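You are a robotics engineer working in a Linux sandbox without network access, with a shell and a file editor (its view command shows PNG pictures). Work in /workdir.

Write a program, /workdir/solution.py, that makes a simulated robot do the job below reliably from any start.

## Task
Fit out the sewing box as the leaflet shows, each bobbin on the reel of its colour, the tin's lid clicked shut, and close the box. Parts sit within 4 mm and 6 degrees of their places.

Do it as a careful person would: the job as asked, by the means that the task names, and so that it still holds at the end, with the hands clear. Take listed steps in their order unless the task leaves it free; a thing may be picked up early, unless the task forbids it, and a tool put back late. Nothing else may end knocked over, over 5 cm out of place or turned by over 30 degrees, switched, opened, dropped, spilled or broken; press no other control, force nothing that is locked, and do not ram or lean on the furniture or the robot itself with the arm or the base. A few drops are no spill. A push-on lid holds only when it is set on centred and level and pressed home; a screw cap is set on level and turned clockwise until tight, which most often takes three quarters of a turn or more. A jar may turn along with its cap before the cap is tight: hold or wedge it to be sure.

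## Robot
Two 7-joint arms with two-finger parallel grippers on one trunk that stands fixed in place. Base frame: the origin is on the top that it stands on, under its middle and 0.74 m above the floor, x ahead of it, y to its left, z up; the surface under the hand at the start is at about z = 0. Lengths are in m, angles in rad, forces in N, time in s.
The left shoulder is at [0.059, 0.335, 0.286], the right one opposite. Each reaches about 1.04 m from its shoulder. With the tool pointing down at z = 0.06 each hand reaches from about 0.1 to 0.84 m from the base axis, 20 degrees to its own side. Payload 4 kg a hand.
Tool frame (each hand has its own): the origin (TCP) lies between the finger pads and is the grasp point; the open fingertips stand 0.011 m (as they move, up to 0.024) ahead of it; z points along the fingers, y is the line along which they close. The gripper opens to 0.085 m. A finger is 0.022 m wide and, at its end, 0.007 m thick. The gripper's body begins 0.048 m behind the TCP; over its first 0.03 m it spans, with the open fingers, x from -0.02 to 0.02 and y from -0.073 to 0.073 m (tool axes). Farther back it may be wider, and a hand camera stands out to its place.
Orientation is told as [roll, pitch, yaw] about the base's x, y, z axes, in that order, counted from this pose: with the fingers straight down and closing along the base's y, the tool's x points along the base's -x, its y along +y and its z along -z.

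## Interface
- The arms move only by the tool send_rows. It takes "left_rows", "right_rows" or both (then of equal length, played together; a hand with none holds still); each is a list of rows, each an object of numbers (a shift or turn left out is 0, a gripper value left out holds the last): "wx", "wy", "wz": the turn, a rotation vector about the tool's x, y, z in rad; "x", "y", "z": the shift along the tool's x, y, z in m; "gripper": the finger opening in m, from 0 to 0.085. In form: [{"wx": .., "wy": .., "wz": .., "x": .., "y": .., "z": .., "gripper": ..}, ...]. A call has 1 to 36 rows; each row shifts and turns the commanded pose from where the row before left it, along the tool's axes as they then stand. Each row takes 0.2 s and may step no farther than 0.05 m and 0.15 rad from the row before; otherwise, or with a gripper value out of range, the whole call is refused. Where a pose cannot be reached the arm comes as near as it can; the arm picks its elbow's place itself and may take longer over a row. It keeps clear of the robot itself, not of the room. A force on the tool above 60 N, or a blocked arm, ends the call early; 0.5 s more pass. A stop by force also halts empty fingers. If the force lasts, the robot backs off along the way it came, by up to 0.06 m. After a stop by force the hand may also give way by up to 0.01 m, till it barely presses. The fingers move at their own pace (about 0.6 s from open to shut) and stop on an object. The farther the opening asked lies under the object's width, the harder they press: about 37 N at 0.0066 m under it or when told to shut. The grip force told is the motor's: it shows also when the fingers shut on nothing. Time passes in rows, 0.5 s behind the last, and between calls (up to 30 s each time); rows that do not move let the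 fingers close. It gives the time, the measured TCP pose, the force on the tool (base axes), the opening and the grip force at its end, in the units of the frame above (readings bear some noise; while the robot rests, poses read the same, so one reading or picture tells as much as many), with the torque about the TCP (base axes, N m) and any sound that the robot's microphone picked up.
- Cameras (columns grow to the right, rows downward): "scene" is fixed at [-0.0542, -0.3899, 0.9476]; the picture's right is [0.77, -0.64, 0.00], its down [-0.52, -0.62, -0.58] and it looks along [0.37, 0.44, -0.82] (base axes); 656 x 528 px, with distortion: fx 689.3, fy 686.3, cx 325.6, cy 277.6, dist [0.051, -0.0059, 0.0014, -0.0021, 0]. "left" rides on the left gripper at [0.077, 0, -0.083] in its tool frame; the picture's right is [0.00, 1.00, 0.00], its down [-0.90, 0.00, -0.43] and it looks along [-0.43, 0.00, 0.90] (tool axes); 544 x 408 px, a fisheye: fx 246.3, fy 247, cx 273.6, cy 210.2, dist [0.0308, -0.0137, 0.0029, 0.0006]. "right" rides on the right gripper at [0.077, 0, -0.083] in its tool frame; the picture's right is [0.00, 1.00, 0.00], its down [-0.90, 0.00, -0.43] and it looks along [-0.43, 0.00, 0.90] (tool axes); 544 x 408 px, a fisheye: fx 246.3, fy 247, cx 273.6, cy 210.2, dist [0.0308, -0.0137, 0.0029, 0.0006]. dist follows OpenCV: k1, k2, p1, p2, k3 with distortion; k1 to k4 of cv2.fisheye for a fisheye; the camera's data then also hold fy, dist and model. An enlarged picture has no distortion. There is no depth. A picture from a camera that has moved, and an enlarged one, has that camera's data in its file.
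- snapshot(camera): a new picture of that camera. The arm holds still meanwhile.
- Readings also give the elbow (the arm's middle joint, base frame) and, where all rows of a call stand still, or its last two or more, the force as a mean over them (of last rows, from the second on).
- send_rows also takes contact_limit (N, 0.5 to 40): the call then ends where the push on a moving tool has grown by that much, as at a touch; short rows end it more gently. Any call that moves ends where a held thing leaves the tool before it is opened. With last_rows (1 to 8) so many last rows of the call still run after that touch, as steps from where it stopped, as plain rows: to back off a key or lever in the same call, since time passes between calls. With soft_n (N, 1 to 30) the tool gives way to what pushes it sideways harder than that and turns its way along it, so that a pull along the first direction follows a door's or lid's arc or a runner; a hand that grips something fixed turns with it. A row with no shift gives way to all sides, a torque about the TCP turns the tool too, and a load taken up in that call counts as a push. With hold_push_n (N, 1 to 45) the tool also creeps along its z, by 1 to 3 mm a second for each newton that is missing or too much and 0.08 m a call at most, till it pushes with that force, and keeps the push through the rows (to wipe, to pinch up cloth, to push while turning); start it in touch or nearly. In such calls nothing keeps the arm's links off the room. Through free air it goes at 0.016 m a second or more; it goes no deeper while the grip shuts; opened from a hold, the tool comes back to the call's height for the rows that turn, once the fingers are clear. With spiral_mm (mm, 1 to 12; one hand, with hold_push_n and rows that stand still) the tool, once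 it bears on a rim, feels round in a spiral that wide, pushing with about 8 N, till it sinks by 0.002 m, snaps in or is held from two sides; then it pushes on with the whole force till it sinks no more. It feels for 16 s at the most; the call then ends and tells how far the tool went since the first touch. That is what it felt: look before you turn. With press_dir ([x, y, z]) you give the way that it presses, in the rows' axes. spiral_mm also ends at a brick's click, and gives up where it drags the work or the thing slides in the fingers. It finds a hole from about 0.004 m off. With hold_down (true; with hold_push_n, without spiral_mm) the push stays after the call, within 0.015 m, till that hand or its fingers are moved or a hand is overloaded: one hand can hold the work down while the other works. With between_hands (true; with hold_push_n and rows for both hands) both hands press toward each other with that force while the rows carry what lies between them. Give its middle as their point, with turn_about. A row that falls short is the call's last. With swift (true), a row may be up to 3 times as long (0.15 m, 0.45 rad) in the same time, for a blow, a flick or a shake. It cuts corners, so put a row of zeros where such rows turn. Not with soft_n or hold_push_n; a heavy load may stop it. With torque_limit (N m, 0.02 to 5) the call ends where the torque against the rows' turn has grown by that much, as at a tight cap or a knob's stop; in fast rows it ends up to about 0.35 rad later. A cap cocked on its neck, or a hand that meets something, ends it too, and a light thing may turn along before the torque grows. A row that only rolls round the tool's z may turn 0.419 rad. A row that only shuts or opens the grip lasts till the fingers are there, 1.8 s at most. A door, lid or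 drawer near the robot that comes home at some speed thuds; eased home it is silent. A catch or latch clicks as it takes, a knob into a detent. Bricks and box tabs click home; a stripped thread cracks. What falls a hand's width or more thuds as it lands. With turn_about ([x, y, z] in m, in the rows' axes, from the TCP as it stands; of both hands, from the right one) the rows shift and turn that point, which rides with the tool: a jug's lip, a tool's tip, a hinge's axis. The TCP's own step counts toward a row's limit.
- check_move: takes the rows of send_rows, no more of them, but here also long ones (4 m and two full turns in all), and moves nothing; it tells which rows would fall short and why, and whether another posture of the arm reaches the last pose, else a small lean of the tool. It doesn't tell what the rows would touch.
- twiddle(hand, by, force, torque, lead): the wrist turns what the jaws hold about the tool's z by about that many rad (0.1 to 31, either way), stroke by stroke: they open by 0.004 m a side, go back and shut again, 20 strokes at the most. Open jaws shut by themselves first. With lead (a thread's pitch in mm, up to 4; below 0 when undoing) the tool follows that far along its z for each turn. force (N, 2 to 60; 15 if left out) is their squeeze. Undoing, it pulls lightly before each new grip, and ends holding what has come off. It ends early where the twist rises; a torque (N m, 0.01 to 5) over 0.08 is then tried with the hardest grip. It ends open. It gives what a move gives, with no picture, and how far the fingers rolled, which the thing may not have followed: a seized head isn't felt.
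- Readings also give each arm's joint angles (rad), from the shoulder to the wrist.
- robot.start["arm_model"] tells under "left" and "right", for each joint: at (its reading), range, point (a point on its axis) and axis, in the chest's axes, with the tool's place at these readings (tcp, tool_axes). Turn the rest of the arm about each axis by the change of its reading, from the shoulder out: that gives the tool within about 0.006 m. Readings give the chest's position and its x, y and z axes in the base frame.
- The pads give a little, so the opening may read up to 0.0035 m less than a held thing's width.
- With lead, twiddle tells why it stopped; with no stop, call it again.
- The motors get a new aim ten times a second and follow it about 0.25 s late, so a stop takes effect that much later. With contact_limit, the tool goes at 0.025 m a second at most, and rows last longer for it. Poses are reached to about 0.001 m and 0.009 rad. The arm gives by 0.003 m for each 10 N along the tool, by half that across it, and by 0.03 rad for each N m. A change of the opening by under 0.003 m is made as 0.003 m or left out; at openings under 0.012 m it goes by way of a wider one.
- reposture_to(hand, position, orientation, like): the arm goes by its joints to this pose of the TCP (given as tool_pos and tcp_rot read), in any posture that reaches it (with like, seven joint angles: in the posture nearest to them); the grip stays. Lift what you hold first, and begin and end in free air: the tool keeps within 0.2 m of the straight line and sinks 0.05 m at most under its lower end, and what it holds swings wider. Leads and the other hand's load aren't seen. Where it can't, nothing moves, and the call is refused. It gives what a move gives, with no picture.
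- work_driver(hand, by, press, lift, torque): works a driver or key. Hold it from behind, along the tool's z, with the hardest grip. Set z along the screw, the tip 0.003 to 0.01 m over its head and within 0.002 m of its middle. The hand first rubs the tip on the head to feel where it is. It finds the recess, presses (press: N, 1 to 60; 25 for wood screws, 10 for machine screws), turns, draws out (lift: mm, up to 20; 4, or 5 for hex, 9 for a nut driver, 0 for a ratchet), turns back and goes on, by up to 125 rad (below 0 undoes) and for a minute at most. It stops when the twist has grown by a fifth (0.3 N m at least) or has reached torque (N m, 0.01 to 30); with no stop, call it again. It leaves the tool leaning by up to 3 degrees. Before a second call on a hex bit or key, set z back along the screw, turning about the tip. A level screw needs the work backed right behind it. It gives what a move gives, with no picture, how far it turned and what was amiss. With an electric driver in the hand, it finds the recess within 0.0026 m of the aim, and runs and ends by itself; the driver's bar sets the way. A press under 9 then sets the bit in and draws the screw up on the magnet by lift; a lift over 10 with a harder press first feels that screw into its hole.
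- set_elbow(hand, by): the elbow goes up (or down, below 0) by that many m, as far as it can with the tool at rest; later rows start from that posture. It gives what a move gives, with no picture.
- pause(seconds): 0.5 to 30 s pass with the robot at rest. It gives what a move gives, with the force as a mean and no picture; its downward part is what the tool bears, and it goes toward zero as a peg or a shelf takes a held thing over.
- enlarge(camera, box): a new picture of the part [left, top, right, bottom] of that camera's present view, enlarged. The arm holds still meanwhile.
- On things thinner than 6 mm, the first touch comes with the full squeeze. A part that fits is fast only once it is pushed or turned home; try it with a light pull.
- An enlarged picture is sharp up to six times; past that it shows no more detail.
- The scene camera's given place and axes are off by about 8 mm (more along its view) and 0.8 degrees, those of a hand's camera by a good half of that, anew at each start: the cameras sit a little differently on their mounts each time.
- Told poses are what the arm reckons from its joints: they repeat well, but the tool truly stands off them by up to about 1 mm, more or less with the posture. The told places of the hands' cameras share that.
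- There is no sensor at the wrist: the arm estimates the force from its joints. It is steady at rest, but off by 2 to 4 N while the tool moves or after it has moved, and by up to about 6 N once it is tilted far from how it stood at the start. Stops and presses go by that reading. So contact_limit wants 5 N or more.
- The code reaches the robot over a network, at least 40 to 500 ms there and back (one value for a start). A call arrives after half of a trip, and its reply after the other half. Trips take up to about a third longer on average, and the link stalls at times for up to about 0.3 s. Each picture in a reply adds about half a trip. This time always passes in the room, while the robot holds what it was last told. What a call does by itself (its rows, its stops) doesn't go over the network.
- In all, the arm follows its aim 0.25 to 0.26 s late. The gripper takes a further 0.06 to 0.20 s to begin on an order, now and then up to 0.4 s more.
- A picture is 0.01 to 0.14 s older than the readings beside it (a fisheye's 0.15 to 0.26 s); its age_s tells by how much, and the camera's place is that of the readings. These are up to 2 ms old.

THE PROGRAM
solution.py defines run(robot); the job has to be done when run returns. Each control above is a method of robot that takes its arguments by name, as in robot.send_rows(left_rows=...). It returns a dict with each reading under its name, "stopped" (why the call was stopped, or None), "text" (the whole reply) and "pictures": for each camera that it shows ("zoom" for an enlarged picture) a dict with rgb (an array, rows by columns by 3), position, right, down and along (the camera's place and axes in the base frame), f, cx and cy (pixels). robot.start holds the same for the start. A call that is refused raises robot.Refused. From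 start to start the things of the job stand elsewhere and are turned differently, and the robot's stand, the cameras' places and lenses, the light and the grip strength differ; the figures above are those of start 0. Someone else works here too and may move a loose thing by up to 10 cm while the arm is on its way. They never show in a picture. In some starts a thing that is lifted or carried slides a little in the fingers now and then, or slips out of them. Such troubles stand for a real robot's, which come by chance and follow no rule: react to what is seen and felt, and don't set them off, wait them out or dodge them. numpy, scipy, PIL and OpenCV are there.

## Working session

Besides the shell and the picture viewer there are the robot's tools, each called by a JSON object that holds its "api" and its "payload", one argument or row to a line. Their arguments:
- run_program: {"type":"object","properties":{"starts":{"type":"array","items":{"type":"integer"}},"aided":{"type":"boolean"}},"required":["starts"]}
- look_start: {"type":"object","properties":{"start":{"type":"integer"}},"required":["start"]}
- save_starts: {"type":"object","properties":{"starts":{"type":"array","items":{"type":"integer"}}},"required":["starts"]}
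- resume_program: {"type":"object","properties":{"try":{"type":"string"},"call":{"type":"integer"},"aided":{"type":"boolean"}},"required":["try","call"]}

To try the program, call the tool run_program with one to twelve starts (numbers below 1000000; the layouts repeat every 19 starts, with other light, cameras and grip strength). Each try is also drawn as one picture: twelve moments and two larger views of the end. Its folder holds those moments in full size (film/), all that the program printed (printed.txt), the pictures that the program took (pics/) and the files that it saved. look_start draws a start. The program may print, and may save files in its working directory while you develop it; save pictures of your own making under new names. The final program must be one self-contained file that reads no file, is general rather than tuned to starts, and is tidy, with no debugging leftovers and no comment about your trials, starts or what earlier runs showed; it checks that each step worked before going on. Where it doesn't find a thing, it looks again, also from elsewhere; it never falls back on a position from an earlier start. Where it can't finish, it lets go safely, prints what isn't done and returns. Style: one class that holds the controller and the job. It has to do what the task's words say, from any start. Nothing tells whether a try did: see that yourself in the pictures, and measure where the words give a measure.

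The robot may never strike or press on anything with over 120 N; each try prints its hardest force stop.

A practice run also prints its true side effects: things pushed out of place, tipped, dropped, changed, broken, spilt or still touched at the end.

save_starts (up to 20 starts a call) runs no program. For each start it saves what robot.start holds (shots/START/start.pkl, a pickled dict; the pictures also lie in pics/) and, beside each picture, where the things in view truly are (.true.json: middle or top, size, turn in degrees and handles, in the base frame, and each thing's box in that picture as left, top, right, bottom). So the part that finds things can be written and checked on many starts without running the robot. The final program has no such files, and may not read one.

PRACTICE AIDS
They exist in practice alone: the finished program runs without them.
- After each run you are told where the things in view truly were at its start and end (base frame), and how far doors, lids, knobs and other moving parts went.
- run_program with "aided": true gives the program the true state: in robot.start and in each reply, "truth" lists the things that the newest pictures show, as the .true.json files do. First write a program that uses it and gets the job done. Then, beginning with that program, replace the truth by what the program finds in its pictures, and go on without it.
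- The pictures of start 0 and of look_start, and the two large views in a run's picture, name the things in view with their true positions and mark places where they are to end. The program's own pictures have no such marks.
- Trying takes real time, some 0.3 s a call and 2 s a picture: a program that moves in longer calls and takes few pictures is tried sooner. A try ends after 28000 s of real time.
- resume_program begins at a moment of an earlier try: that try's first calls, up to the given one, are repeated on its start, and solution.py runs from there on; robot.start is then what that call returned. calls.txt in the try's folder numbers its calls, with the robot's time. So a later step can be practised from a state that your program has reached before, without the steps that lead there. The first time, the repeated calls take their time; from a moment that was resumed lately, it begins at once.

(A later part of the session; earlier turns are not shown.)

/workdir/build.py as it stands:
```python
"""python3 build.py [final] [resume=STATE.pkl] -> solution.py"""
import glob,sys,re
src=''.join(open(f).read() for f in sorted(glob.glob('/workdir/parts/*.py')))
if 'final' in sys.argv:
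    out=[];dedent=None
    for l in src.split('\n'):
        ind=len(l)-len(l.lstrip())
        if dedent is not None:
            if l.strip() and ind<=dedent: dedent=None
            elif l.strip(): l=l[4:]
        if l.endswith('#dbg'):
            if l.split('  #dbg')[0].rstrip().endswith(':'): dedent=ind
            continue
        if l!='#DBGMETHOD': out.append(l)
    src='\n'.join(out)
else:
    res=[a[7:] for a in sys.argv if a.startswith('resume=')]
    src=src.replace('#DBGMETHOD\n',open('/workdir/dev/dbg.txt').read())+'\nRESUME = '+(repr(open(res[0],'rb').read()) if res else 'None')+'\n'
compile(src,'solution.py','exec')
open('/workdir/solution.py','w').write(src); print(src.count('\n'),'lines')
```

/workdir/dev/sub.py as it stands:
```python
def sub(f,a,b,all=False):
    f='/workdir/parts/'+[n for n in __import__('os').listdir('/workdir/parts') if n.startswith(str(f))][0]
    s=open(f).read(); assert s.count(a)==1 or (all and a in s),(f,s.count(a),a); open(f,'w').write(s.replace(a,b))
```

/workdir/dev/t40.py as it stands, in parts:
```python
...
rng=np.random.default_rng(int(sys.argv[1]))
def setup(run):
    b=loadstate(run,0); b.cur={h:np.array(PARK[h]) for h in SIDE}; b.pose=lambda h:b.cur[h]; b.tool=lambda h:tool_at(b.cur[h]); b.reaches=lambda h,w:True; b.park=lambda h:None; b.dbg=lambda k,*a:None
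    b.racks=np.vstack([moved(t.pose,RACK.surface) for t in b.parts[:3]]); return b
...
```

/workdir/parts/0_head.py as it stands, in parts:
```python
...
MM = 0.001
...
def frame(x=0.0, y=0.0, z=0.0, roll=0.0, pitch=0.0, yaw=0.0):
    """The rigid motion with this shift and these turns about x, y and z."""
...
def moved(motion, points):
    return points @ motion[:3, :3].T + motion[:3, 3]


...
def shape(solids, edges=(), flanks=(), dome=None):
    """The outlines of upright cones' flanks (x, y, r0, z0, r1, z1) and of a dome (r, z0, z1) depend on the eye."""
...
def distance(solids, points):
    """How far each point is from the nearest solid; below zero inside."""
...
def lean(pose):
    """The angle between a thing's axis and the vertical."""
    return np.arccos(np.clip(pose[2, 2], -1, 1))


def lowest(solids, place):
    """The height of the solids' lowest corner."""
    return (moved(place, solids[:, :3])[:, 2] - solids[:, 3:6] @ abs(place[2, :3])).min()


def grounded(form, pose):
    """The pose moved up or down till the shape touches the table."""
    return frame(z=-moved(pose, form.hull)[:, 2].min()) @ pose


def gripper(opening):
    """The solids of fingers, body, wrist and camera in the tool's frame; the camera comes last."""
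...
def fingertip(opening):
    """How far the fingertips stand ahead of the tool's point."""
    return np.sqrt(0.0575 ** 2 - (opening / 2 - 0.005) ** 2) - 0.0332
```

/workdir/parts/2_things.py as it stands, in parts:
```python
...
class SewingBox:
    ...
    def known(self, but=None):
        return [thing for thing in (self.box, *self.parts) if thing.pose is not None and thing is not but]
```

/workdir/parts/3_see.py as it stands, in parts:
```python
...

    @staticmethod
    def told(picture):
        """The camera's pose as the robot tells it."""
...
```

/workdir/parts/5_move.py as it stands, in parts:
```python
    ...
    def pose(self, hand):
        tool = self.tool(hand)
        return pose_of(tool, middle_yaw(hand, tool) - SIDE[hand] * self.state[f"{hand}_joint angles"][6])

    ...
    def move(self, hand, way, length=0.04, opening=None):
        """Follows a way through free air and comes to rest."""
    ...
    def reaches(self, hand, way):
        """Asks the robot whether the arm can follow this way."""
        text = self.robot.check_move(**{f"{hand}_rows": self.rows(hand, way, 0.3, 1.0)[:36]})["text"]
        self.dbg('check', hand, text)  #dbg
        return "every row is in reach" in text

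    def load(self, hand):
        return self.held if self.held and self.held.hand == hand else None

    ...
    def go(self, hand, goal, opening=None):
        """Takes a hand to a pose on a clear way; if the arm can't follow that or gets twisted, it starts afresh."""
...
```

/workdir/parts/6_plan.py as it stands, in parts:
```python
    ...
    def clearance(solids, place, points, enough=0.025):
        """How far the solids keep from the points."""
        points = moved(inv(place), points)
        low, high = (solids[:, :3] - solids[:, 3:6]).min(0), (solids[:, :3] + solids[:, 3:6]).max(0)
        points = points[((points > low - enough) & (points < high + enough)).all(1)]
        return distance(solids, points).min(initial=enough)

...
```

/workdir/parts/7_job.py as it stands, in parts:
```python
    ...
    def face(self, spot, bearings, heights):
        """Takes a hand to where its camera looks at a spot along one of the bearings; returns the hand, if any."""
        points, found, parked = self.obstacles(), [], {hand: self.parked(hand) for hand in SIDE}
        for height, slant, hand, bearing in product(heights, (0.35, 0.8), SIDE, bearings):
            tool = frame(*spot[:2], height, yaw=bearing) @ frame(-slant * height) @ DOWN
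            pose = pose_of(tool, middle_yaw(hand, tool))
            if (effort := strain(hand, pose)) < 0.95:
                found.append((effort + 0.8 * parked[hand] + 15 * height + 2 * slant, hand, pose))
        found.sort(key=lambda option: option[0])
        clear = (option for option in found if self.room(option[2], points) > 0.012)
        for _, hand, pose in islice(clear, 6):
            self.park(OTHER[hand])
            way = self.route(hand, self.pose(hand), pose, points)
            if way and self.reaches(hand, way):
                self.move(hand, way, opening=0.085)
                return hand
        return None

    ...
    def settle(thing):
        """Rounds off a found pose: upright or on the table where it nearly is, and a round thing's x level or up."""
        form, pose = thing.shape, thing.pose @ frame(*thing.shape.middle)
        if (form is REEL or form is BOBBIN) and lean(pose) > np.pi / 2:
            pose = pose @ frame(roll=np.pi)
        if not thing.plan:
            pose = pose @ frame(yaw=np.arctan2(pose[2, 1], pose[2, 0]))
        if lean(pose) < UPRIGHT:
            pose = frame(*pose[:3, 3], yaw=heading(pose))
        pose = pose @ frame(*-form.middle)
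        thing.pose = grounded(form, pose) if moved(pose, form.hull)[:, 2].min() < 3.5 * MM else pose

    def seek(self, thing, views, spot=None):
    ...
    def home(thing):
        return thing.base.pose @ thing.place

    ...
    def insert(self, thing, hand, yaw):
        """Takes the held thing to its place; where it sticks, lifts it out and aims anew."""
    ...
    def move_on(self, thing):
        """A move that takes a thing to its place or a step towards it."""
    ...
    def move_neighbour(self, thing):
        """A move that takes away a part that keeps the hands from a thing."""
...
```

```bash
cd /workdir; grep -E 'fit#[0-9]+ (red|yellow|green|blue|purple|needle|thim).* 0\. \]( |$)' -B1 runs/027_start48/log.txt | grep -v '^--' | grep -E 'fit#|^\s+\[' | sed -E 's/ F \[.*//' | paste - - | sed -E 's/ +/ /g' | cut -c1-170 | head -30; grep -E 'fit#[0-9]+ box ' runs/027_start48/log.txt | sed -E 's/.*\] \[([0-9.]+)\] at/\1/' | tr -s ' ' | tr '\n' ';'
```

```text
 [813.6] r 8 [ 0.4566 0.1688 0.1309 0.002 -0.004 -3.4012]	 fit#35 red reel [-0.2 0.6 0. 0. 0. 0. ] [0.79] at [456.6 168.9 0. ] -195.0
 [819.1] r 2 [ 0.4572 0.1688 0.0516 0.002 -0.002 -3.4012]	 fit#36 red reel [0.7 0.2 0. 0. 0. 0. ] [0.67] at [457.4 169.1 -0. ] -195.0
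 [823.1] r 5 [ 0.3122 0.1108 0.1568 -0.006 0. -3.1732]	 fit#37 red reel [-0.4 0.5 0.3 1.8 -2.3 0. ] [0.74] at [311.9 111.2 104.9] -181.94
 fit#39 red reel [-0.3 0.3 0.3 2.8 -4. 0. ] [0.7] at [312.5 109.7 15.7] -181.42	 [863.1] l 22 [ 0.0632 -0.1884 0.1225 -0.005 -0.499 3.4052]
 fit#41 yellow reel [-0.4 -0.3 0. 0. 0. -0. ] [0.72] at [ 19.9 -199.8 0. ] -75.0	 [869.0] l 2 [ 0.0255 -0.1983 0.0539 0.002 -0.506 3.4002]
 fit#42 yellow reel [-0.1 0.2 0. 0. 0. -0. ] [0.47] at [ 19.8 -199.6 0. ] -75.0	 [875.2] l 16 [ 0.2667 0.1072 0.1594 -0.002 -0.499 1.545 ]
 fit#43 yellow reel [ 1.8 0.2 -1.7 -1.2 9.6 0. ] [0.64] at [267. 109.9 106.2] -181.37	 fit#45 yellow reel [ 1.4 0.3 -1.4 -2.4 6.8 0. ] [0.64] at [268.1 109.7 16.5] -181.6
 [909.9] r 17 [ 0.5166 -0.1237 0.1309 0.001 0.002 -1.569 ]	 fit#47 green reel [-0.4 0.2 0. 0. 0. 0. ] [0.75] at [ 516. -124.9 0. ] -270.0
 [915.6] r 2 [ 0.5165 -0.1259 0.0513 0.001 0.002 -1.569 ]	 fit#48 green reel [0.4 0.3 0. 0. 0. 0. ] [0.69] at [ 517. -124.6 0. ] -270.0
 [921.2] r 13 [ 0.2235 0.1137 0.1569 -0.002 -0.002 -0.03 ]	 fit#49 green reel [ -0.1 -0.2 -0.7 1. -24.3 0. ] [0.42] at [223.4 113.8 106.3] -181.82
 fit#51 green reel [-0.1 -0.2 -0.4 -2. 30.6 0. ] [0.63] at [221.6 113.5 16.5] -181.82	 [940.3] r 7 [ 0.2234 0.1127 0.1457 0.003 0.005 -0.03 ]
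 fit#52 green reel [-1.5 0.4 0. 0. 0. 0. ] [0.4] at [220.5 113.6 14.3] -181.66	 [993.6] r 4 [ 0.1409 0.0069 0.1323 -0.002 0.002 0. ]
 fit#53 blue reel [1. 1. 0. 0. 0. 0.] [0.75] at [141.9 7.9 0. ] -45.0	 [999.3] r 2 [ 0.142 0.0079 0.0513 0.002 -0.002 0. ]
 fit#54 blue reel [ 1.1 0.5 0. 0. 0. -0. ] [0.65] at [143. 8.4 0. ] -45.0	 [1006.3] r 20 [ 0.1773 0.1147 0.1568 0.002 0.002 -2.384 ]
 fit#55 blue reel [ 1.4 -0.3 -0.2 2.4 1.1 0. ] [0.73] at [177.9 115. 105.7] -181.59	 fit#57 blue reel [ 0.7 -0.5 -1.5 -1.2 27. 0. ] [0.51] at [179.2 118.1 17.7] -181.46
 [1039.1] r 11 [ 0.5106 -0.0775 0.1308 0.003 -0.004 -3.4052]	 fit#59 purple reel [-1.5 1. 0. 0. 0. 0. ] [0.77] at [509.9 -74.8 0. ] -195.0
 [1044.7] r 2 [ 0.5095 -0.075 0.0512 0.002 -0.002 -3.4052]	 fit#60 purple reel [1.1 0.1 0. 0. 0. 0. ] [0.71] at [511. -75.1 0. ] -195.0
 [1050.3] r 12 [ 0.1322 0.1156 0.1568 -0.003 -0.002 -3.1732]	 fit#61 purple reel [-0. 0. 0.6 -1.2 -2.3 0. ] [0.74] at [133.6 116.1 105. ] -181.71
 fit#63 purple reel [ 0.2 0. 0.8 -2. 0.7 0. ] [0.71] at [132. 115.8 15.6] -181.82	 [1081.3] l 19 [ 0.2416 -0.1322 0.1083 -0.002 0.002 1.311 ]
 fit#65 red bobbin [ 0.4 0.7 0. 0. 0. -0. ] [0.59] at [ 240.5 -130.8 0. ] -180.12	 [1087.1] l 2 [ 0.2413 -0.1311 0.0269 -0.002 0.002 1.311 ]
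 fit#66 red bobbin [-0.1 -0. 0. 0. 0. -0. ] [0.45] at [ 241.3 -131.1 0. ] -180.12	 [1091.8] l 8 [0.3123 0.1102 0.1317 0.003 0. 1.281 ]
 fit#67 red bobbin [ 0.8 -0.2 -1.2 0.3 -20.5 0. ] [0.58] at [312.1 109.7 106. ] -181.84	 fit#69 red bobbin [ 1. -0.2 -1.2 0.1 -18. 0. ] [0.56] at [313.2 109.5 61. ] -181.
 [1200.0] r 7 [ 0.4787 -0.0289 0.1071 0. -0.004 -1.28 ]	 fit#71 yellow bobbin [ 0.6 0.6 0. 0. 0. -0. ] [0.61] at [478.9 -28.5 0. ] -178.01
 [1205.8] r 2 [ 0.4791 -0.0288 0.027 -0.006 0.002 -1.269 ]	 fit#72 yellow bobbin [ 0.4 0.4 0. 0. 0. -0. ] [0.47] at [479.3 -28. 0. ] -178.01
 [1210.5] r 8 [ 0.2675 0.112 0.1316 0.002 0.002 -1.333 ]	 fit#73 yellow bobbin [ 0.2 -0. -0.5 0. -20.1 0. ] [0.52] at [267.9 112.8 105. ] -181.69
 fit#75 yellow bobbin [ 0.5 0.2 -0.9 0.1 -14.9 0. ] [0.52] at [267.5 113.8 60.7] -181.62	 [1242.5] l 21 [ 0.0965 -0.0636 0.1051 -0.003 -0.253 2.358 ]
 fit#77 green bobbin [ 0.2 0.8 0. 0. 0. -0. ] [0.5] at [ 82.7 -49.8 0. ] -180.0	 [1248.4] l 2 [ 0.0824 -0.0492 0.0282 -0.003 -0.251 2.358 ]
 fit#78 green bobbin [-0.4 0.4 0. 0. 0. -0. ] [0.48] at [ 82.5 -49.2 0. ] -180.0	 [1253.2] l 9 [ 0.2218 0.1147 0.1331 0. -0.25 2.328 ]
 fit#79 green bobbin [ 1.2 0.1 -1.5 0.3 -23.8 0. ] [0.55] at [222.6 113.7 106. ] -181.69	 fit#81 green bobbin [ 1. 0.1 -1.4 -0.4 -24.7 0. ] [0.51] at [224.5 112.6 60.9] -
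 [1277.2] r 16 [ 0.2249 -0.0289 0.1067 -0.004 0.001 -0.002 ]	 fit#83 blue bobbin [ 1.6 0.6 0. 0. 0. -0. ] [0.57] at [225.8 -28.3 0. ] -180.0
0.85 [223.6 161.4 0.5] -181.26;0.82 [223.7 161. 0.7] -181.27;0.77 [224.1 161.2 0.6] -181.19;0.74 [223.3 161.1 0.1] -181.32;0.78 [224.1 161.6 0.8] -181.02;0.76 [224.1 162. 0.2] -181.0;0.85 [223.6 161.8 -0.2] -181.2;0.79 [223.8 162.1 -0.7] -181.11;0.79 [223.6 161.9 0.1] -181.1;0.7 [224.6 161.2 -0.1] -181.06;0.8 [223.2 161.9 -0.4] -181.07;0.71 [223.8 162.2 -0.6] -181.04;0.8 [223.4 161.7 -0.5] -181.05;0.75 [224. 161.9 0.8] -180.97;0.73 [222.8 162.2 -0.9] -180.96;0.73 [224.3 162.2 0. ] -181.0;0.86 [223.2 162. -0.5] -180.99;0.78 [224.6 162. 0.3] -180.98;0.81 [223.1 162.2 -0.1] -180.96;0.73 [222.6 162.1 0.3] -181.04;
```

```bash
cd /workdir; awk '/survey8/{f=1} /survey10/{exit} f' runs/027_start48/log.txt | grep -v -E 'check|examined' | cut -c1-150; cat runs/027_start48/pics/060_zoom.json | tr -d ' \n' | cut -c1-600; echo; head -c 600 runs/027_start48/calls.txt; for r in runs/02[467]_*; do echo -n "$(basename $r) "; python3 - $r <<'E'
import sys,json,glob,numpy as np
a=[json.load(open(f)).get('age_s',np.nan) for f in sorted(glob.glob(sys.argv[1]+'/pics/*_zoom.json'))[:40]]
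print(np.round(np.percentile(a,[0,50,100]),2),end=' ')
L=[l.split() for l in open(sys.argv[1]+'/calls.txt')]
print()
E
done 2>&1 | tr '\n' ' '
```

```text
  survey8 3 views
   [431.1] r 18  [ 0.5031  0.022   0.1093  0.     -0.002  -4.1912] F [0.4, -2.0, -3.5] w 0.0853 J [-1.9 -1.2 -1.7 -1.2]  
   [436.0] r 20  [ 0.5031  0.0898  0.1112 -0.003   0.     -2.093 ] F [-0.8, -2.2, -0.7] w 0.0853 J [-2.  -1.1 -2.  -1. ]  
   [440.5] r 18  [ 0.4459  0.0551  0.1112 -0.      0.002   0.005 ] F [0.2, -2.5, 1.0] w 0.0853 J [-1.9 -0.9 -2.3 -0.7]  
  survey9 3 views
   [447.2] r 7  [ 0.3569  0.2369  0.1104 -0.002   0.002   0.003 ] F [0.8, -3.3, -1.0] w 0.0853 J [-1.8 -1.1 -2.3 -0.7]  
   [454.9] r 34  [ 0.4146  0.2032  0.1103 -0.002   0.     -4.1892] F [-0.5, -1.2, -1.2] w 0.0853 J [-1.8 -1.2 -1.8 -1.2]  
   [461.4] r 28  [ 0.4207 -0.28    0.3804  0.002   0.     -0.796 ] F [0.2, -1.3, -1.2] w 0.0853 J [-2.2 -0.2 -2.1 -0.2]  
   [462.4] r 2  [ 0.4207 -0.2798  0.3802  0.002   0.     -0.798 ] F [0.2, -1.3, -1.0] w 0.0853 J [-2.2 -0.2 -2.1 -0.2]  
   [468.8] r reposture  [ 0.4197 -0.2801  0.3797  0.002   0.003  -0.803 ] F [1.3, -1.4, -0.5] w 0.0853 J [-0.   0.1 -0.2  0. ]  
   [469.8] r 2  [ 0.4205 -0.2798  0.38   -0.001  -0.004  -0.799 ] F [1.0, -1.5, 0.1] w 0.0853 J [-0.   0.1 -0.2  0. ]  
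   [472.3] r 9  [ 0.3006 -0.5509  0.3502 -0.001   0.002  -1.295 ] F [-0.8, -2.2, -0.5] w 0.0853 J [-0.5  0.   0.3 -0. ]  
   [478.0] l 25  [ 0.4164  0.2698  0.1097 -0.005  -0.001   4.1922] F [-0.3, -0.7, -0.4] w 0.0853 J [ 0.1  0.4 -0.1  0.1]  

1 1.2 s send_rows
2 6.0 s reposture_to
3 7.5 s send_rows
4 9.4 s reposture_to
5 9.5 s check_move
6 10.5 s send_rows
7 13.0 s send_rows
8 13.1 s check_move
9 15.0 s send_rows
10 15.1 s enlarge
11 15.2 s enlarge
12 15.4 s check_move
13 18.4 s send_rows
14 18.4 s enlarge
15 18.6 s enlarge
16 18.7 s check_move
17 21.4 s send_rows
18 22.5 s send_rows
19 29.8 s reposture_to
20 34.6 s send_rows
21 34.7 s enlarge
22 34.8 s enlarge
23 35.0 s check_move
24 38.6 s send_rows
25 38.6 s enlarge
26 38.8 s enlarge
27 38.9 s check_move
28 42.1 s send_rows
29 42.1 s enlarge
30 42.3 s enlarge
31 42.4 s check_mov024_start37 [0.16 0.2  0.23]  024_start38 [0.2  0.23 0.26]  024_start40 [0.15 0.18 0.26]  024_start41 [0.17 0.2  0.23]  024_start42 [0.19 0.22 0.25]  024_start44 [0.19 0.21 0.22]  026_start28 [0.2  0.22 0.25]  026_start32 [0.17 0.19 0.21]  026_start33 [0.19 0.21 0.22]  026_start34 [0.2  0.23 0.26]  026_start56 [0.17 0.19 0.21]  026_start63 [0.16 0.22 0.25]  027_start35 [0.16 0.19 0.22]  027_start36 [0.19 0.22 0.24]  027_start39 [0.21 0.23 0.25]  027_start43 [0.21 0.23 0.25]  027_start48 [0.16 0.18 0.19]  027_start49 [0.16 0.21 0.24]  cat: runs/027_start48/pics/060_zoom.json: No such file or directory
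```

```bash
cd /workdir; python3 - <<'E'
import sys; sys.path.insert(0,'dev')
from sub import sub
sub(7,'''            if way and self.reaches(hand, way):
                self.move(hand, way, opening=0.085)
                return hand''','''            if way and self.reaches(hand, way):
                self.go(hand, pose, 0.085)
                return hand''')
sub(7,'''    @staticmethod
    def settle(thing):''','''    def settle(self, thing):''')
sub(7,'''        thing.pose = grounded(form, pose) if moved(pose, form.hull)[:, 2].min() < 3.5 * MM else pose
''','''        free = thing.top and all(distance(other.shape.solids, moved(inv(other.pose) @ pose, form.hull)).min() > 4 * MM
                                 for other in self.known(but=thing))
        thing.pose = grounded(form, pose) if moved(pose, form.hull)[:, 2].min() < (8 if free else 3.5) * MM else pose
''')
E
cat > dev/t63.py <<'E'
# share of in-box resting poses from which a dropped part can be taken
exec(open('/workdir/dev/t40.py').read().split("if __name__")[0])
import itertools
def inbox(b,t,lying,spot,sig):
    others=[o for o in b.known(t) if o is b.box or o.done]
    for _ in range(4000):
        xy=spot+rng.normal(0,sig,2); q=moved(inv(b.box.pose),np.r_[xy,0])
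        if abs(q[0])>0.078 or abs(q[1])>0.118: continue
        p=grounded(t.shape,frame(*xy,yaw=rng.uniform(0,6.3))@frame(pitch=np.pi/2*lying)@frame(*-t.shape.middle))
        p=frame(z=(14.8 if q[0]>0.012 else 8.4)*MM)@p
        pts=moved(p,t.shape.surface)
        if all(distance(o.shape.solids,moved(inv(o.pose),pts)).min()>-0.0001 for o in others) and b.clearance(t.shape.solids,p,np.vstack([moved(o.pose,o.shape.surface) for o in others]))>-0.0005: return p
if __name__=='__main__':
  N=int(sys.argv[3]); out=[]
  b=setup(sys.argv[2]); b.parked=lambda h:True; b.wall=getattr(b,'wall',0.7)
  for t in b.parts:
    if t.name in sys.argv[4].split(','):
        for k in range(N):
            t.pose=inbox(b,t,k%4>0,b.home(t)[:2,3],0.03); t0=time.time()
            if t.pose is None: print(t.name,'no pose'); continue
            b.settle(t); m=b.move_on(t) or b.move_neighbour(t); l=inv(b.box.pose)@t.pose
            print(t.name,moved(l,t.shape.middle)*1000//1,'axis',l[:3,2],m and (m[0].name,m[2].__name__,m[1].hand[0],round(m[1].cost,1),round(m[1].width*1000)),f'{time.time()-t0:.0f}s',flush=True)
    t.pose=b.home(t); t.done=True
E
export OMP_NUM_THREADS=1 OPENBLAS_NUM_THREADS=1
(timeout 560 python3 dev/t63.py 1 027_start39 8 'thimble,needle case,tin lid' > /tmp/o1.txt 2>&1 &) ; timeout 560 python3 dev/t63.py 1 027_start39 8 'green reel,red bobbin,blue bobbin' > /tmp/o2.txt 2>&1; cat /tmp/o2.txt /tmp/o1.txt
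```

```text
green reel [32. 17. 36.] axis [0. 0. 1.] ('green reel', 'set_down', 'r', np.float64(5.8), 26) 9s
green reel [25. -8. 27.] axis [ 0.01 -1.    0.  ] None 27s
green reel [ 58. -25.  27.] axis [ 0.34 -0.94  0.  ] None 26s
green reel [ 39. -25.  27.] axis [-0.84 -0.54  0.  ] None 28s
green reel [29. -1. 36.] axis [0. 0. 1.] ('green reel', 'put', 'r', np.float64(2.6), 26) 0s
green reel [-26.  93.  21.] axis [0.76 0.65 0.  ] ('green reel', 'set_down', 'l', np.float64(4.4), 26) 7s
green reel [ 39. -18.  27.] axis [ 0.98 -0.19  0.  ] None 29s
green reel [54. 18. 27.] axis [-0.99 -0.1   0.  ] None 30s
red bobbin [24. 73. 20.] axis [0. 0. 1.] None 21s
red bobbin [21. 84. 24.] axis [-0.75  0.66  0.  ] None 24s
red bobbin [31. 75. 24.] axis [-0.6  0.8  0. ] None 25s
red bobbin [34. 66. 24.] axis [-0.79  0.61  0.  ] None 25s
red bobbin [65. 25. 20.] axis [0. 0. 1.] None 22s
red bobbin [ 68. 107.  24.] axis [ 0.77 -0.64  0.  ] None 23s
red bobbin [31. 72. 24.] axis [ 0.92 -0.38  0.  ] None 27s
red bobbin [62. 57. 24.] axis [-0.65 -0.76  0.  ] None 25s
blue bobbin [ 31. -69.  20.] axis [0. 0. 1.] None 23s
blue bobbin [ 26. -19.  24.] axis [0.27 0.96 0.  ] None 33s
blue bobbin [ -11. -100.   18.] axis [ 0.5  -0.87  0.  ] None 26s
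blue bobbin [ 38. -17.  24.] axis [0.42 0.91 0.  ] None 30s
blue bobbin [ 27. -20.  20.] axis [0. 0. 1.] None 27s
blue bobbin [-34. -77.  18.] axis [-0.75  0.66  0.  ] ('blue bobbin', 'set_down', 'r', np.float64(3.8), 20) 9s
blue bobbin [-44. -56.  18.] axis [ 0.14 -0.99  0.  ] ('blue bobbin', 'set_down', 'l', np.float64(2.6), 20) 13s
blue bobbin [ 23. -31.  24.] axis [0.2  0.98 0.  ] None 43s
needle case [-10.  24.  37.] axis [0. 0. 1.] None 24s
needle case [-32.  61.  16.] axis [ 0.88 -0.48  0.  ] None 30s
needle case [-30. -29.  16.] axis [-1.   -0.01  0.  ] ('needle case', 'set_down', 'r', np.float64(6.6), 18) 8s
needle case [26. 68. 23.] axis [-0.12 -0.99  0.  ] None 35s
needle case [-38. -18.  37.] axis [0. 0. 1.] ('needle case', 'put', 'r', np.float64(1.1), 18) 0s
needle case [-36.  65.  16.] axis [-0.91  0.4   0.  ] ('needle case', 'set_down', 'l', np.float64(4.8), 18) 12s
needle case [-43. -63.  16.] axis [-0.96 -0.28  0.  ] None 58s
needle case [-23. -65.  16.] axis [ 0.92 -0.39  0.  ] ('needle case', 'set_down', 'r', np.float64(4.9), 18) 9s
thimble [-48. -16.  19.] axis [0. 0. 1.] None 38s
thimble [-40. -22.  17.] axis [ 0.69 -0.73  0.  ] None 41s
thimble [-48. -18.  17.] axis [0.89 0.45 0.  ] None 40s
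thimble [-48. -18.  17.] axis [ 0.43 -0.9   0.  ] None 41s
thimble [-43.   8.  19.] axis [0. 0. 1.] ('thimble', 'set_down', 'r', np.float64(3.3), 18) 11s
thimble [-28. -23.  17.] axis [-0.97  0.23  0.  ] None 45s
thimble [-59. -54.  17.] axis [-0.8  0.6  0. ] None 87s
```

```bash
cd /workdir; grep -B14 'needle case has slipped' runs/024_start41/log.txt | grep -v check | cut -c1-170; for f in runs/017_start13 runs/017_start6 runs/020_start3 runs/026_start28 runs/027_start36; do grep -B2 -E '(reel|bobbin|lid|cushion) has slipped' $f/log.txt | grep -v -E 'check|TROU|^--' | sed -E 's/ F \[[^]]*\]//; s/ J \[[^]]*\]//' | cut -c1-130; done; cat /tmp/o1.txt | tail -n +16
```

```text
   [914.9] r 12  [ 0.4852  0.185   0.1278 -0.002  -0.003  -4.4562] F [0.4, -0.5, 0.1] w 0.0284 J [ 0.9  1.  -0.   0. ]  
  fit#99 needle case [ 0.8 -1.1  0.   0.   0.   0. ] [0.52] at [486.8 183.7   0. ] -165.39
   [916.4] r 3  [ 0.4866  0.1839  0.1029  0.      0.004  -4.4542] F [1.3, 1.0, -0.4] w 0.0284 J [ 0.9  1.1 -0.   0. ]  
   [919.4] r 12 {'contac': 7} [ 0.4874  0.184   0.048   0.      0.004  -4.4542] F [1.2, 1.5, 1.7] w 0.0284 J [ 0.9  1.1 -0.1  0.1]  
   [920.8] r 2  [ 0.4874  0.1841  0.0482  0.      0.004  -4.4542] F [1.4, 1.4, 2.0] w 0.0176 J [ 0.9  1.1 -0.1  0.1]  
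  fit#100 needle case [-0.6  1.2  0.   0.   0.   0. ] [0.67] at [486.8 185.1   0. ] -165.39
   [923.2] r 8  [ 0.4867  0.1835  0.1385  0.      0.004  -4.4542] F [0.3, 0.3, -0.5] w 0.0176 J [ 0.9  1.  -0.   0. ]  
   [926.6] r 13  [ 0.2655  0.1876  0.153  -0.003  -0.001  -3.1482] F [1.0, 0.0, -0.8] w 0.0176 J [ 1.   0.7 -0.4  0.3]  
  fit#101 needle case [ 0.2 -0.   0.5  1.5  3.8  0. ] [0.67] at [264.4 187.5 104.3] -90.57
  grip 0.67 0.72 [ 0.3  0.1 -0.5] [ 0.001 -0.004  0.   ]
  fit#102 box [ 0.2  0.4 -0.9  0.   0.  -0.4] [0.8] at [286.  187.1  -0.5] -90.22
   [929.0] r 7  [ 0.267   0.1882  0.076   0.      0.005  -3.1502] F [1.1, -1.0, -1.0] w 0.0 J [ 1.   0.8 -0.3  0.3] STOP row 6 (right hand): the held thing left the tool 
  TROUBLE the needle case has slipped out of the fingers 
   [826.7] l 8  [ 0.1748 -0.1886  0.1424  0.002   0.002   1.311 ] w 0.026  
   [828.2] l 10  [ 0.2542 -0.057   0.1488 -0.002   0.      1.51  ] w 0.0 STOP row 5 (left hand): the held thing left the tool hear
   [573.2] r 8  [ 0.5273 -0.178   0.1416 -0.001  -0.002  -1.829 ] w 0.0255  
   [574.9] r 11  [ 0.4299 -0.0183  0.1485  0.002  -0.005  -1.281 ] w 0.0 STOP row 6 (right hand): the held thing left the tool 
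  grip 0.02 0.07 [ 0.5  0.2 -1.4] [ 0.  0. -0.]
   [1029.2] r 5  [ 0.2806 -0.0497  0.1263  0.002   0.     -3.9252] w 0.0 STOP row 1 (right hand): the held thing left the tool 
   [1026.6] r 16  [ 0.3726 -0.0693  0.1162  0.005   0.005  -3.012 ] w 0.0 STOP row 4 (right hand): the held thing left the tool 
   [1171.8] r 7  [ 0.3724  0.1473  0.1396  0.007   0.002  -2.374 ] w 0.0 STOP row 3 (right hand): the held thing left the tool hea
```

```bash
cd /workdir; cat > dev/t64.py <<'E'
# upper bound: is there any grip at all on a part that lies in the box?
exec(open('/workdir/dev/t63.py').read().split("if __name__")[0])
def grips(t,n):
    H=t.shape.hull[:,2].max(); out=[]
    while len(out)<n:
        end=rng.random()<0.25 and lean(t.pose)>1
        turn=rng.uniform(0,6.3)
        if end: w=H; base=t.pose@frame(yaw=turn)@frame(z=H/2,roll=np.pi/2); c=(rng.uniform(-8,8),rng.uniform(0,12))
        else:
            w=t.width; h=rng.uniform(0.15,0.8)*H if H>0.015 else H/2
            base=t.pose@frame(yaw=turn)@frame(z=h,pitch=rng.uniform(-np.pi,np.pi)); c=(rng.uniform(-8,8),rng.uniform(3,20))
        tool=base@frame(c[0]*MM,0,c[1]*MM-fingertip(w))
        if tool[2,2]<-0.7 and abs(tool[2,1])<0.55: out.append((tool,w))
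    return out
def feasible(b,t,G,pts,spare):
    pts=pts[norm(pts[:,:2]-t.pose[:2,3],axis=1)<0.13]; pts=pts[pts[:,2]<0.11]; n=0
    for tool,w in G:
        s=gripper(w+spare)
        if lowest(s,tool)>0.008 and b.clearance(s[:4],tool,pts,0.002)>MM and b.clearance(s[4:],tool,pts,0.002)>MM:
            n+=1
            if n>2: break
    return n
b=setup(sys.argv[2]); N=int(sys.argv[3])
for t in b.parts:
    if t.name in sys.argv[4].split(','):
        tot=np.zeros(5)
        for k in range(N):
            t.pose=inbox(b,t,k%4>0,b.home(t)[:2,3],0.03)
            if t.pose is None: continue
            G=grips(t,2500); cov=lambda L:np.vstack([moved(o.pose,o.shape.surface) for o in L])
            full=[o for o in b.known(t) if o is b.box or o.done]; fixed=[o for o in full if o.plan]; bare=[o for o in fixed if 'short' not in o.name]
            r=[feasible(b,t,G,cov(L),s) for L,s in ((full,.012),(full,.006),(fixed,.012),(fixed,.006),(bare,.006))]
            l=inv(b.box.pose)@t.pose; tot+=np.array(r)>0
            print(t.name,moved(l,t.shape.middle)*1000//1,l[:3,2].round(1),r,flush=True)
        print('TOTAL',t.name,tot,'of',N,flush=True)
    t.pose=b.home(t); t.done=True
E
export OMP_NUM_THREADS=1 OPENBLAS_NUM_THREADS=1
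(timeout 560 python3 dev/t64.py 1 027_start39 12 'thimble,needle case,tin lid' > /tmp/o1.txt 2>&1 &) ; timeout 560 python3 dev/t64.py 1 027_start39 12 'green reel,red bobbin,blue bobbin' > /tmp/o2.txt 2>&1; sleep 20; grep -h TOTAL /tmp/o2.txt /tmp/o1.txt; tail -2 /tmp/o1.txt
```

```text
                                                  ^
SyntaxError: unterminated string literal (detected at line 2)
```

```bash
cd /workdir; sed -i "2s/.*/exec(open('\/workdir\/dev\/t63.py').read().rsplit('if __name__',1)[0])/" dev/t64.py
export OMP_NUM_THREADS=1 OPENBLAS_NUM_THREADS=1
timeout 560 python3 dev/t64.py 1 027_start39 12 'thimble,needle case,tin lid' > /tmp/o1.txt 2>&1 & timeout 560 python3 dev/t64.py 1 027_start39 12 'green reel,red bobbin,blue bobbin' > /tmp/o2.txt 2>&1; wait; grep -h TOTAL /tmp/o2.txt /tmp/o1.txt; grep -h -E 'reel|blue' /tmp/o2.txt | tail -26
```

```text
TOTAL green reel [5. 5. 7. 7. 9.] of 12
TOTAL red bobbin [2. 2. 5. 6. 7.] of 12
TOTAL blue bobbin [0. 0. 3. 5. 6.] of 12
TOTAL needle case [5. 4. 5. 4. 7.] of 12
TOTAL thimble [ 2.  2.  4.  5. 11.] of 12
TOTAL tin lid [3. 5. 5. 6. 9.] of 12
green reel [32. 17. 36.] [0. 0. 1.] [0, 0, 3, 3, 3]
green reel [31.  0. 27.] [0.1 1.  0. ] [0, 0, 2, 1, 3]
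green reel [ 55. -18.  27.] [ 1.  -0.2  0. ] [0, 0, 0, 0, 0]
green reel [ 43. -30.  27.] [0.7 0.7 0. ] [3, 3, 3, 3, 3]
green reel [ 27. -22.  36.] [0. 0. 1.] [3, 3, 3, 3, 3]
green reel [51. 17. 27.] [-0.9 -0.4  0. ] [0, 0, 0, 0, 0]
green reel [32.  5. 27.] [-0.2 -1.   0. ] [0, 0, 0, 0, 1]
green reel [ 40. -21.  27.] [ 1.  -0.1  0. ] [0, 0, 0, 0, 0]
green reel [ 43. -17.  36.] [0. 0. 1.] [3, 3, 3, 3, 3]
green reel [ 49. -22.  27.] [-1. -0.  0.] [0, 0, 0, 0, 1]
green reel [ 43. -29.  27.] [0.7 0.7 0. ] [1, 3, 1, 3, 3]
green reel [ 48. -24.  27.] [0.7 0.7 0. ] [3, 1, 3, 1, 3]
TOTAL green reel [5. 5. 7. 7. 9.] of 12
blue bobbin [ 33. -28.  20.] [0. 0. 1.] [0, 0, 0, 0, 0]
blue bobbin [ 23. -25.  24.] [ 0.9 -0.4  0. ] [0, 0, 0, 0, 0]
blue bobbin [  48. -112.   24.] [-0.1  1.   0. ] [0, 0, 3, 3, 3]
blue bobbin [ 39. -65.  24.] [0.8 0.5 0. ] [0, 0, 0, 0, 0]
blue bobbin [ 29. -69.  20.] [0. 0. 1.] [0, 0, 0, 0, 0]
blue bobbin [24. -9. 24.] [0.1 1.  0. ] [0, 0, 3, 3, 3]
blue bobbin [ 25. -70.  24.] [-0.8  0.6  0. ] [0, 0, 0, 0, 2]
blue bobbin [ 39. -22.  24.] [-0.9 -0.4  0. ] [0, 0, 1, 3, 3]
blue bobbin [ 63. -71.  20.] [0. 0. 1.] [0, 0, 0, 0, 0]
blue bobbin [ 27. -83.  24.] [-0.3 -1.   0. ] [0, 0, 0, 3, 3]
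blue bobbin [ 61. -69.  24.] [-0.4 -0.9  0. ] [0, 0, 0, 1, 1]
blue bobbin [ 71. -43.  24.] [1. 0. 0.] [0, 0, 0, 0, 0]
TOTAL blue bobbin [0. 0. 3. 5. 6.] of 12
```

```bash
cd /workdir && python3 build.py && wc -l parts/*.py solution.py && ls runs | tail -8
```

```text
1904 lines
   288 parts/0_head.py
    62 parts/1_shapes.py
    74 parts/2_things.py
   150 parts/3_see.py
   356 parts/4_find.py
   125 parts/5_move.py
   194 parts/6_plan.py
   591 parts/7_job.py
  1904 solution.py
  3744 total
026_start56
026_start63
027_start35
027_start36
027_start39
027_start43
027_start48
027_start49
```

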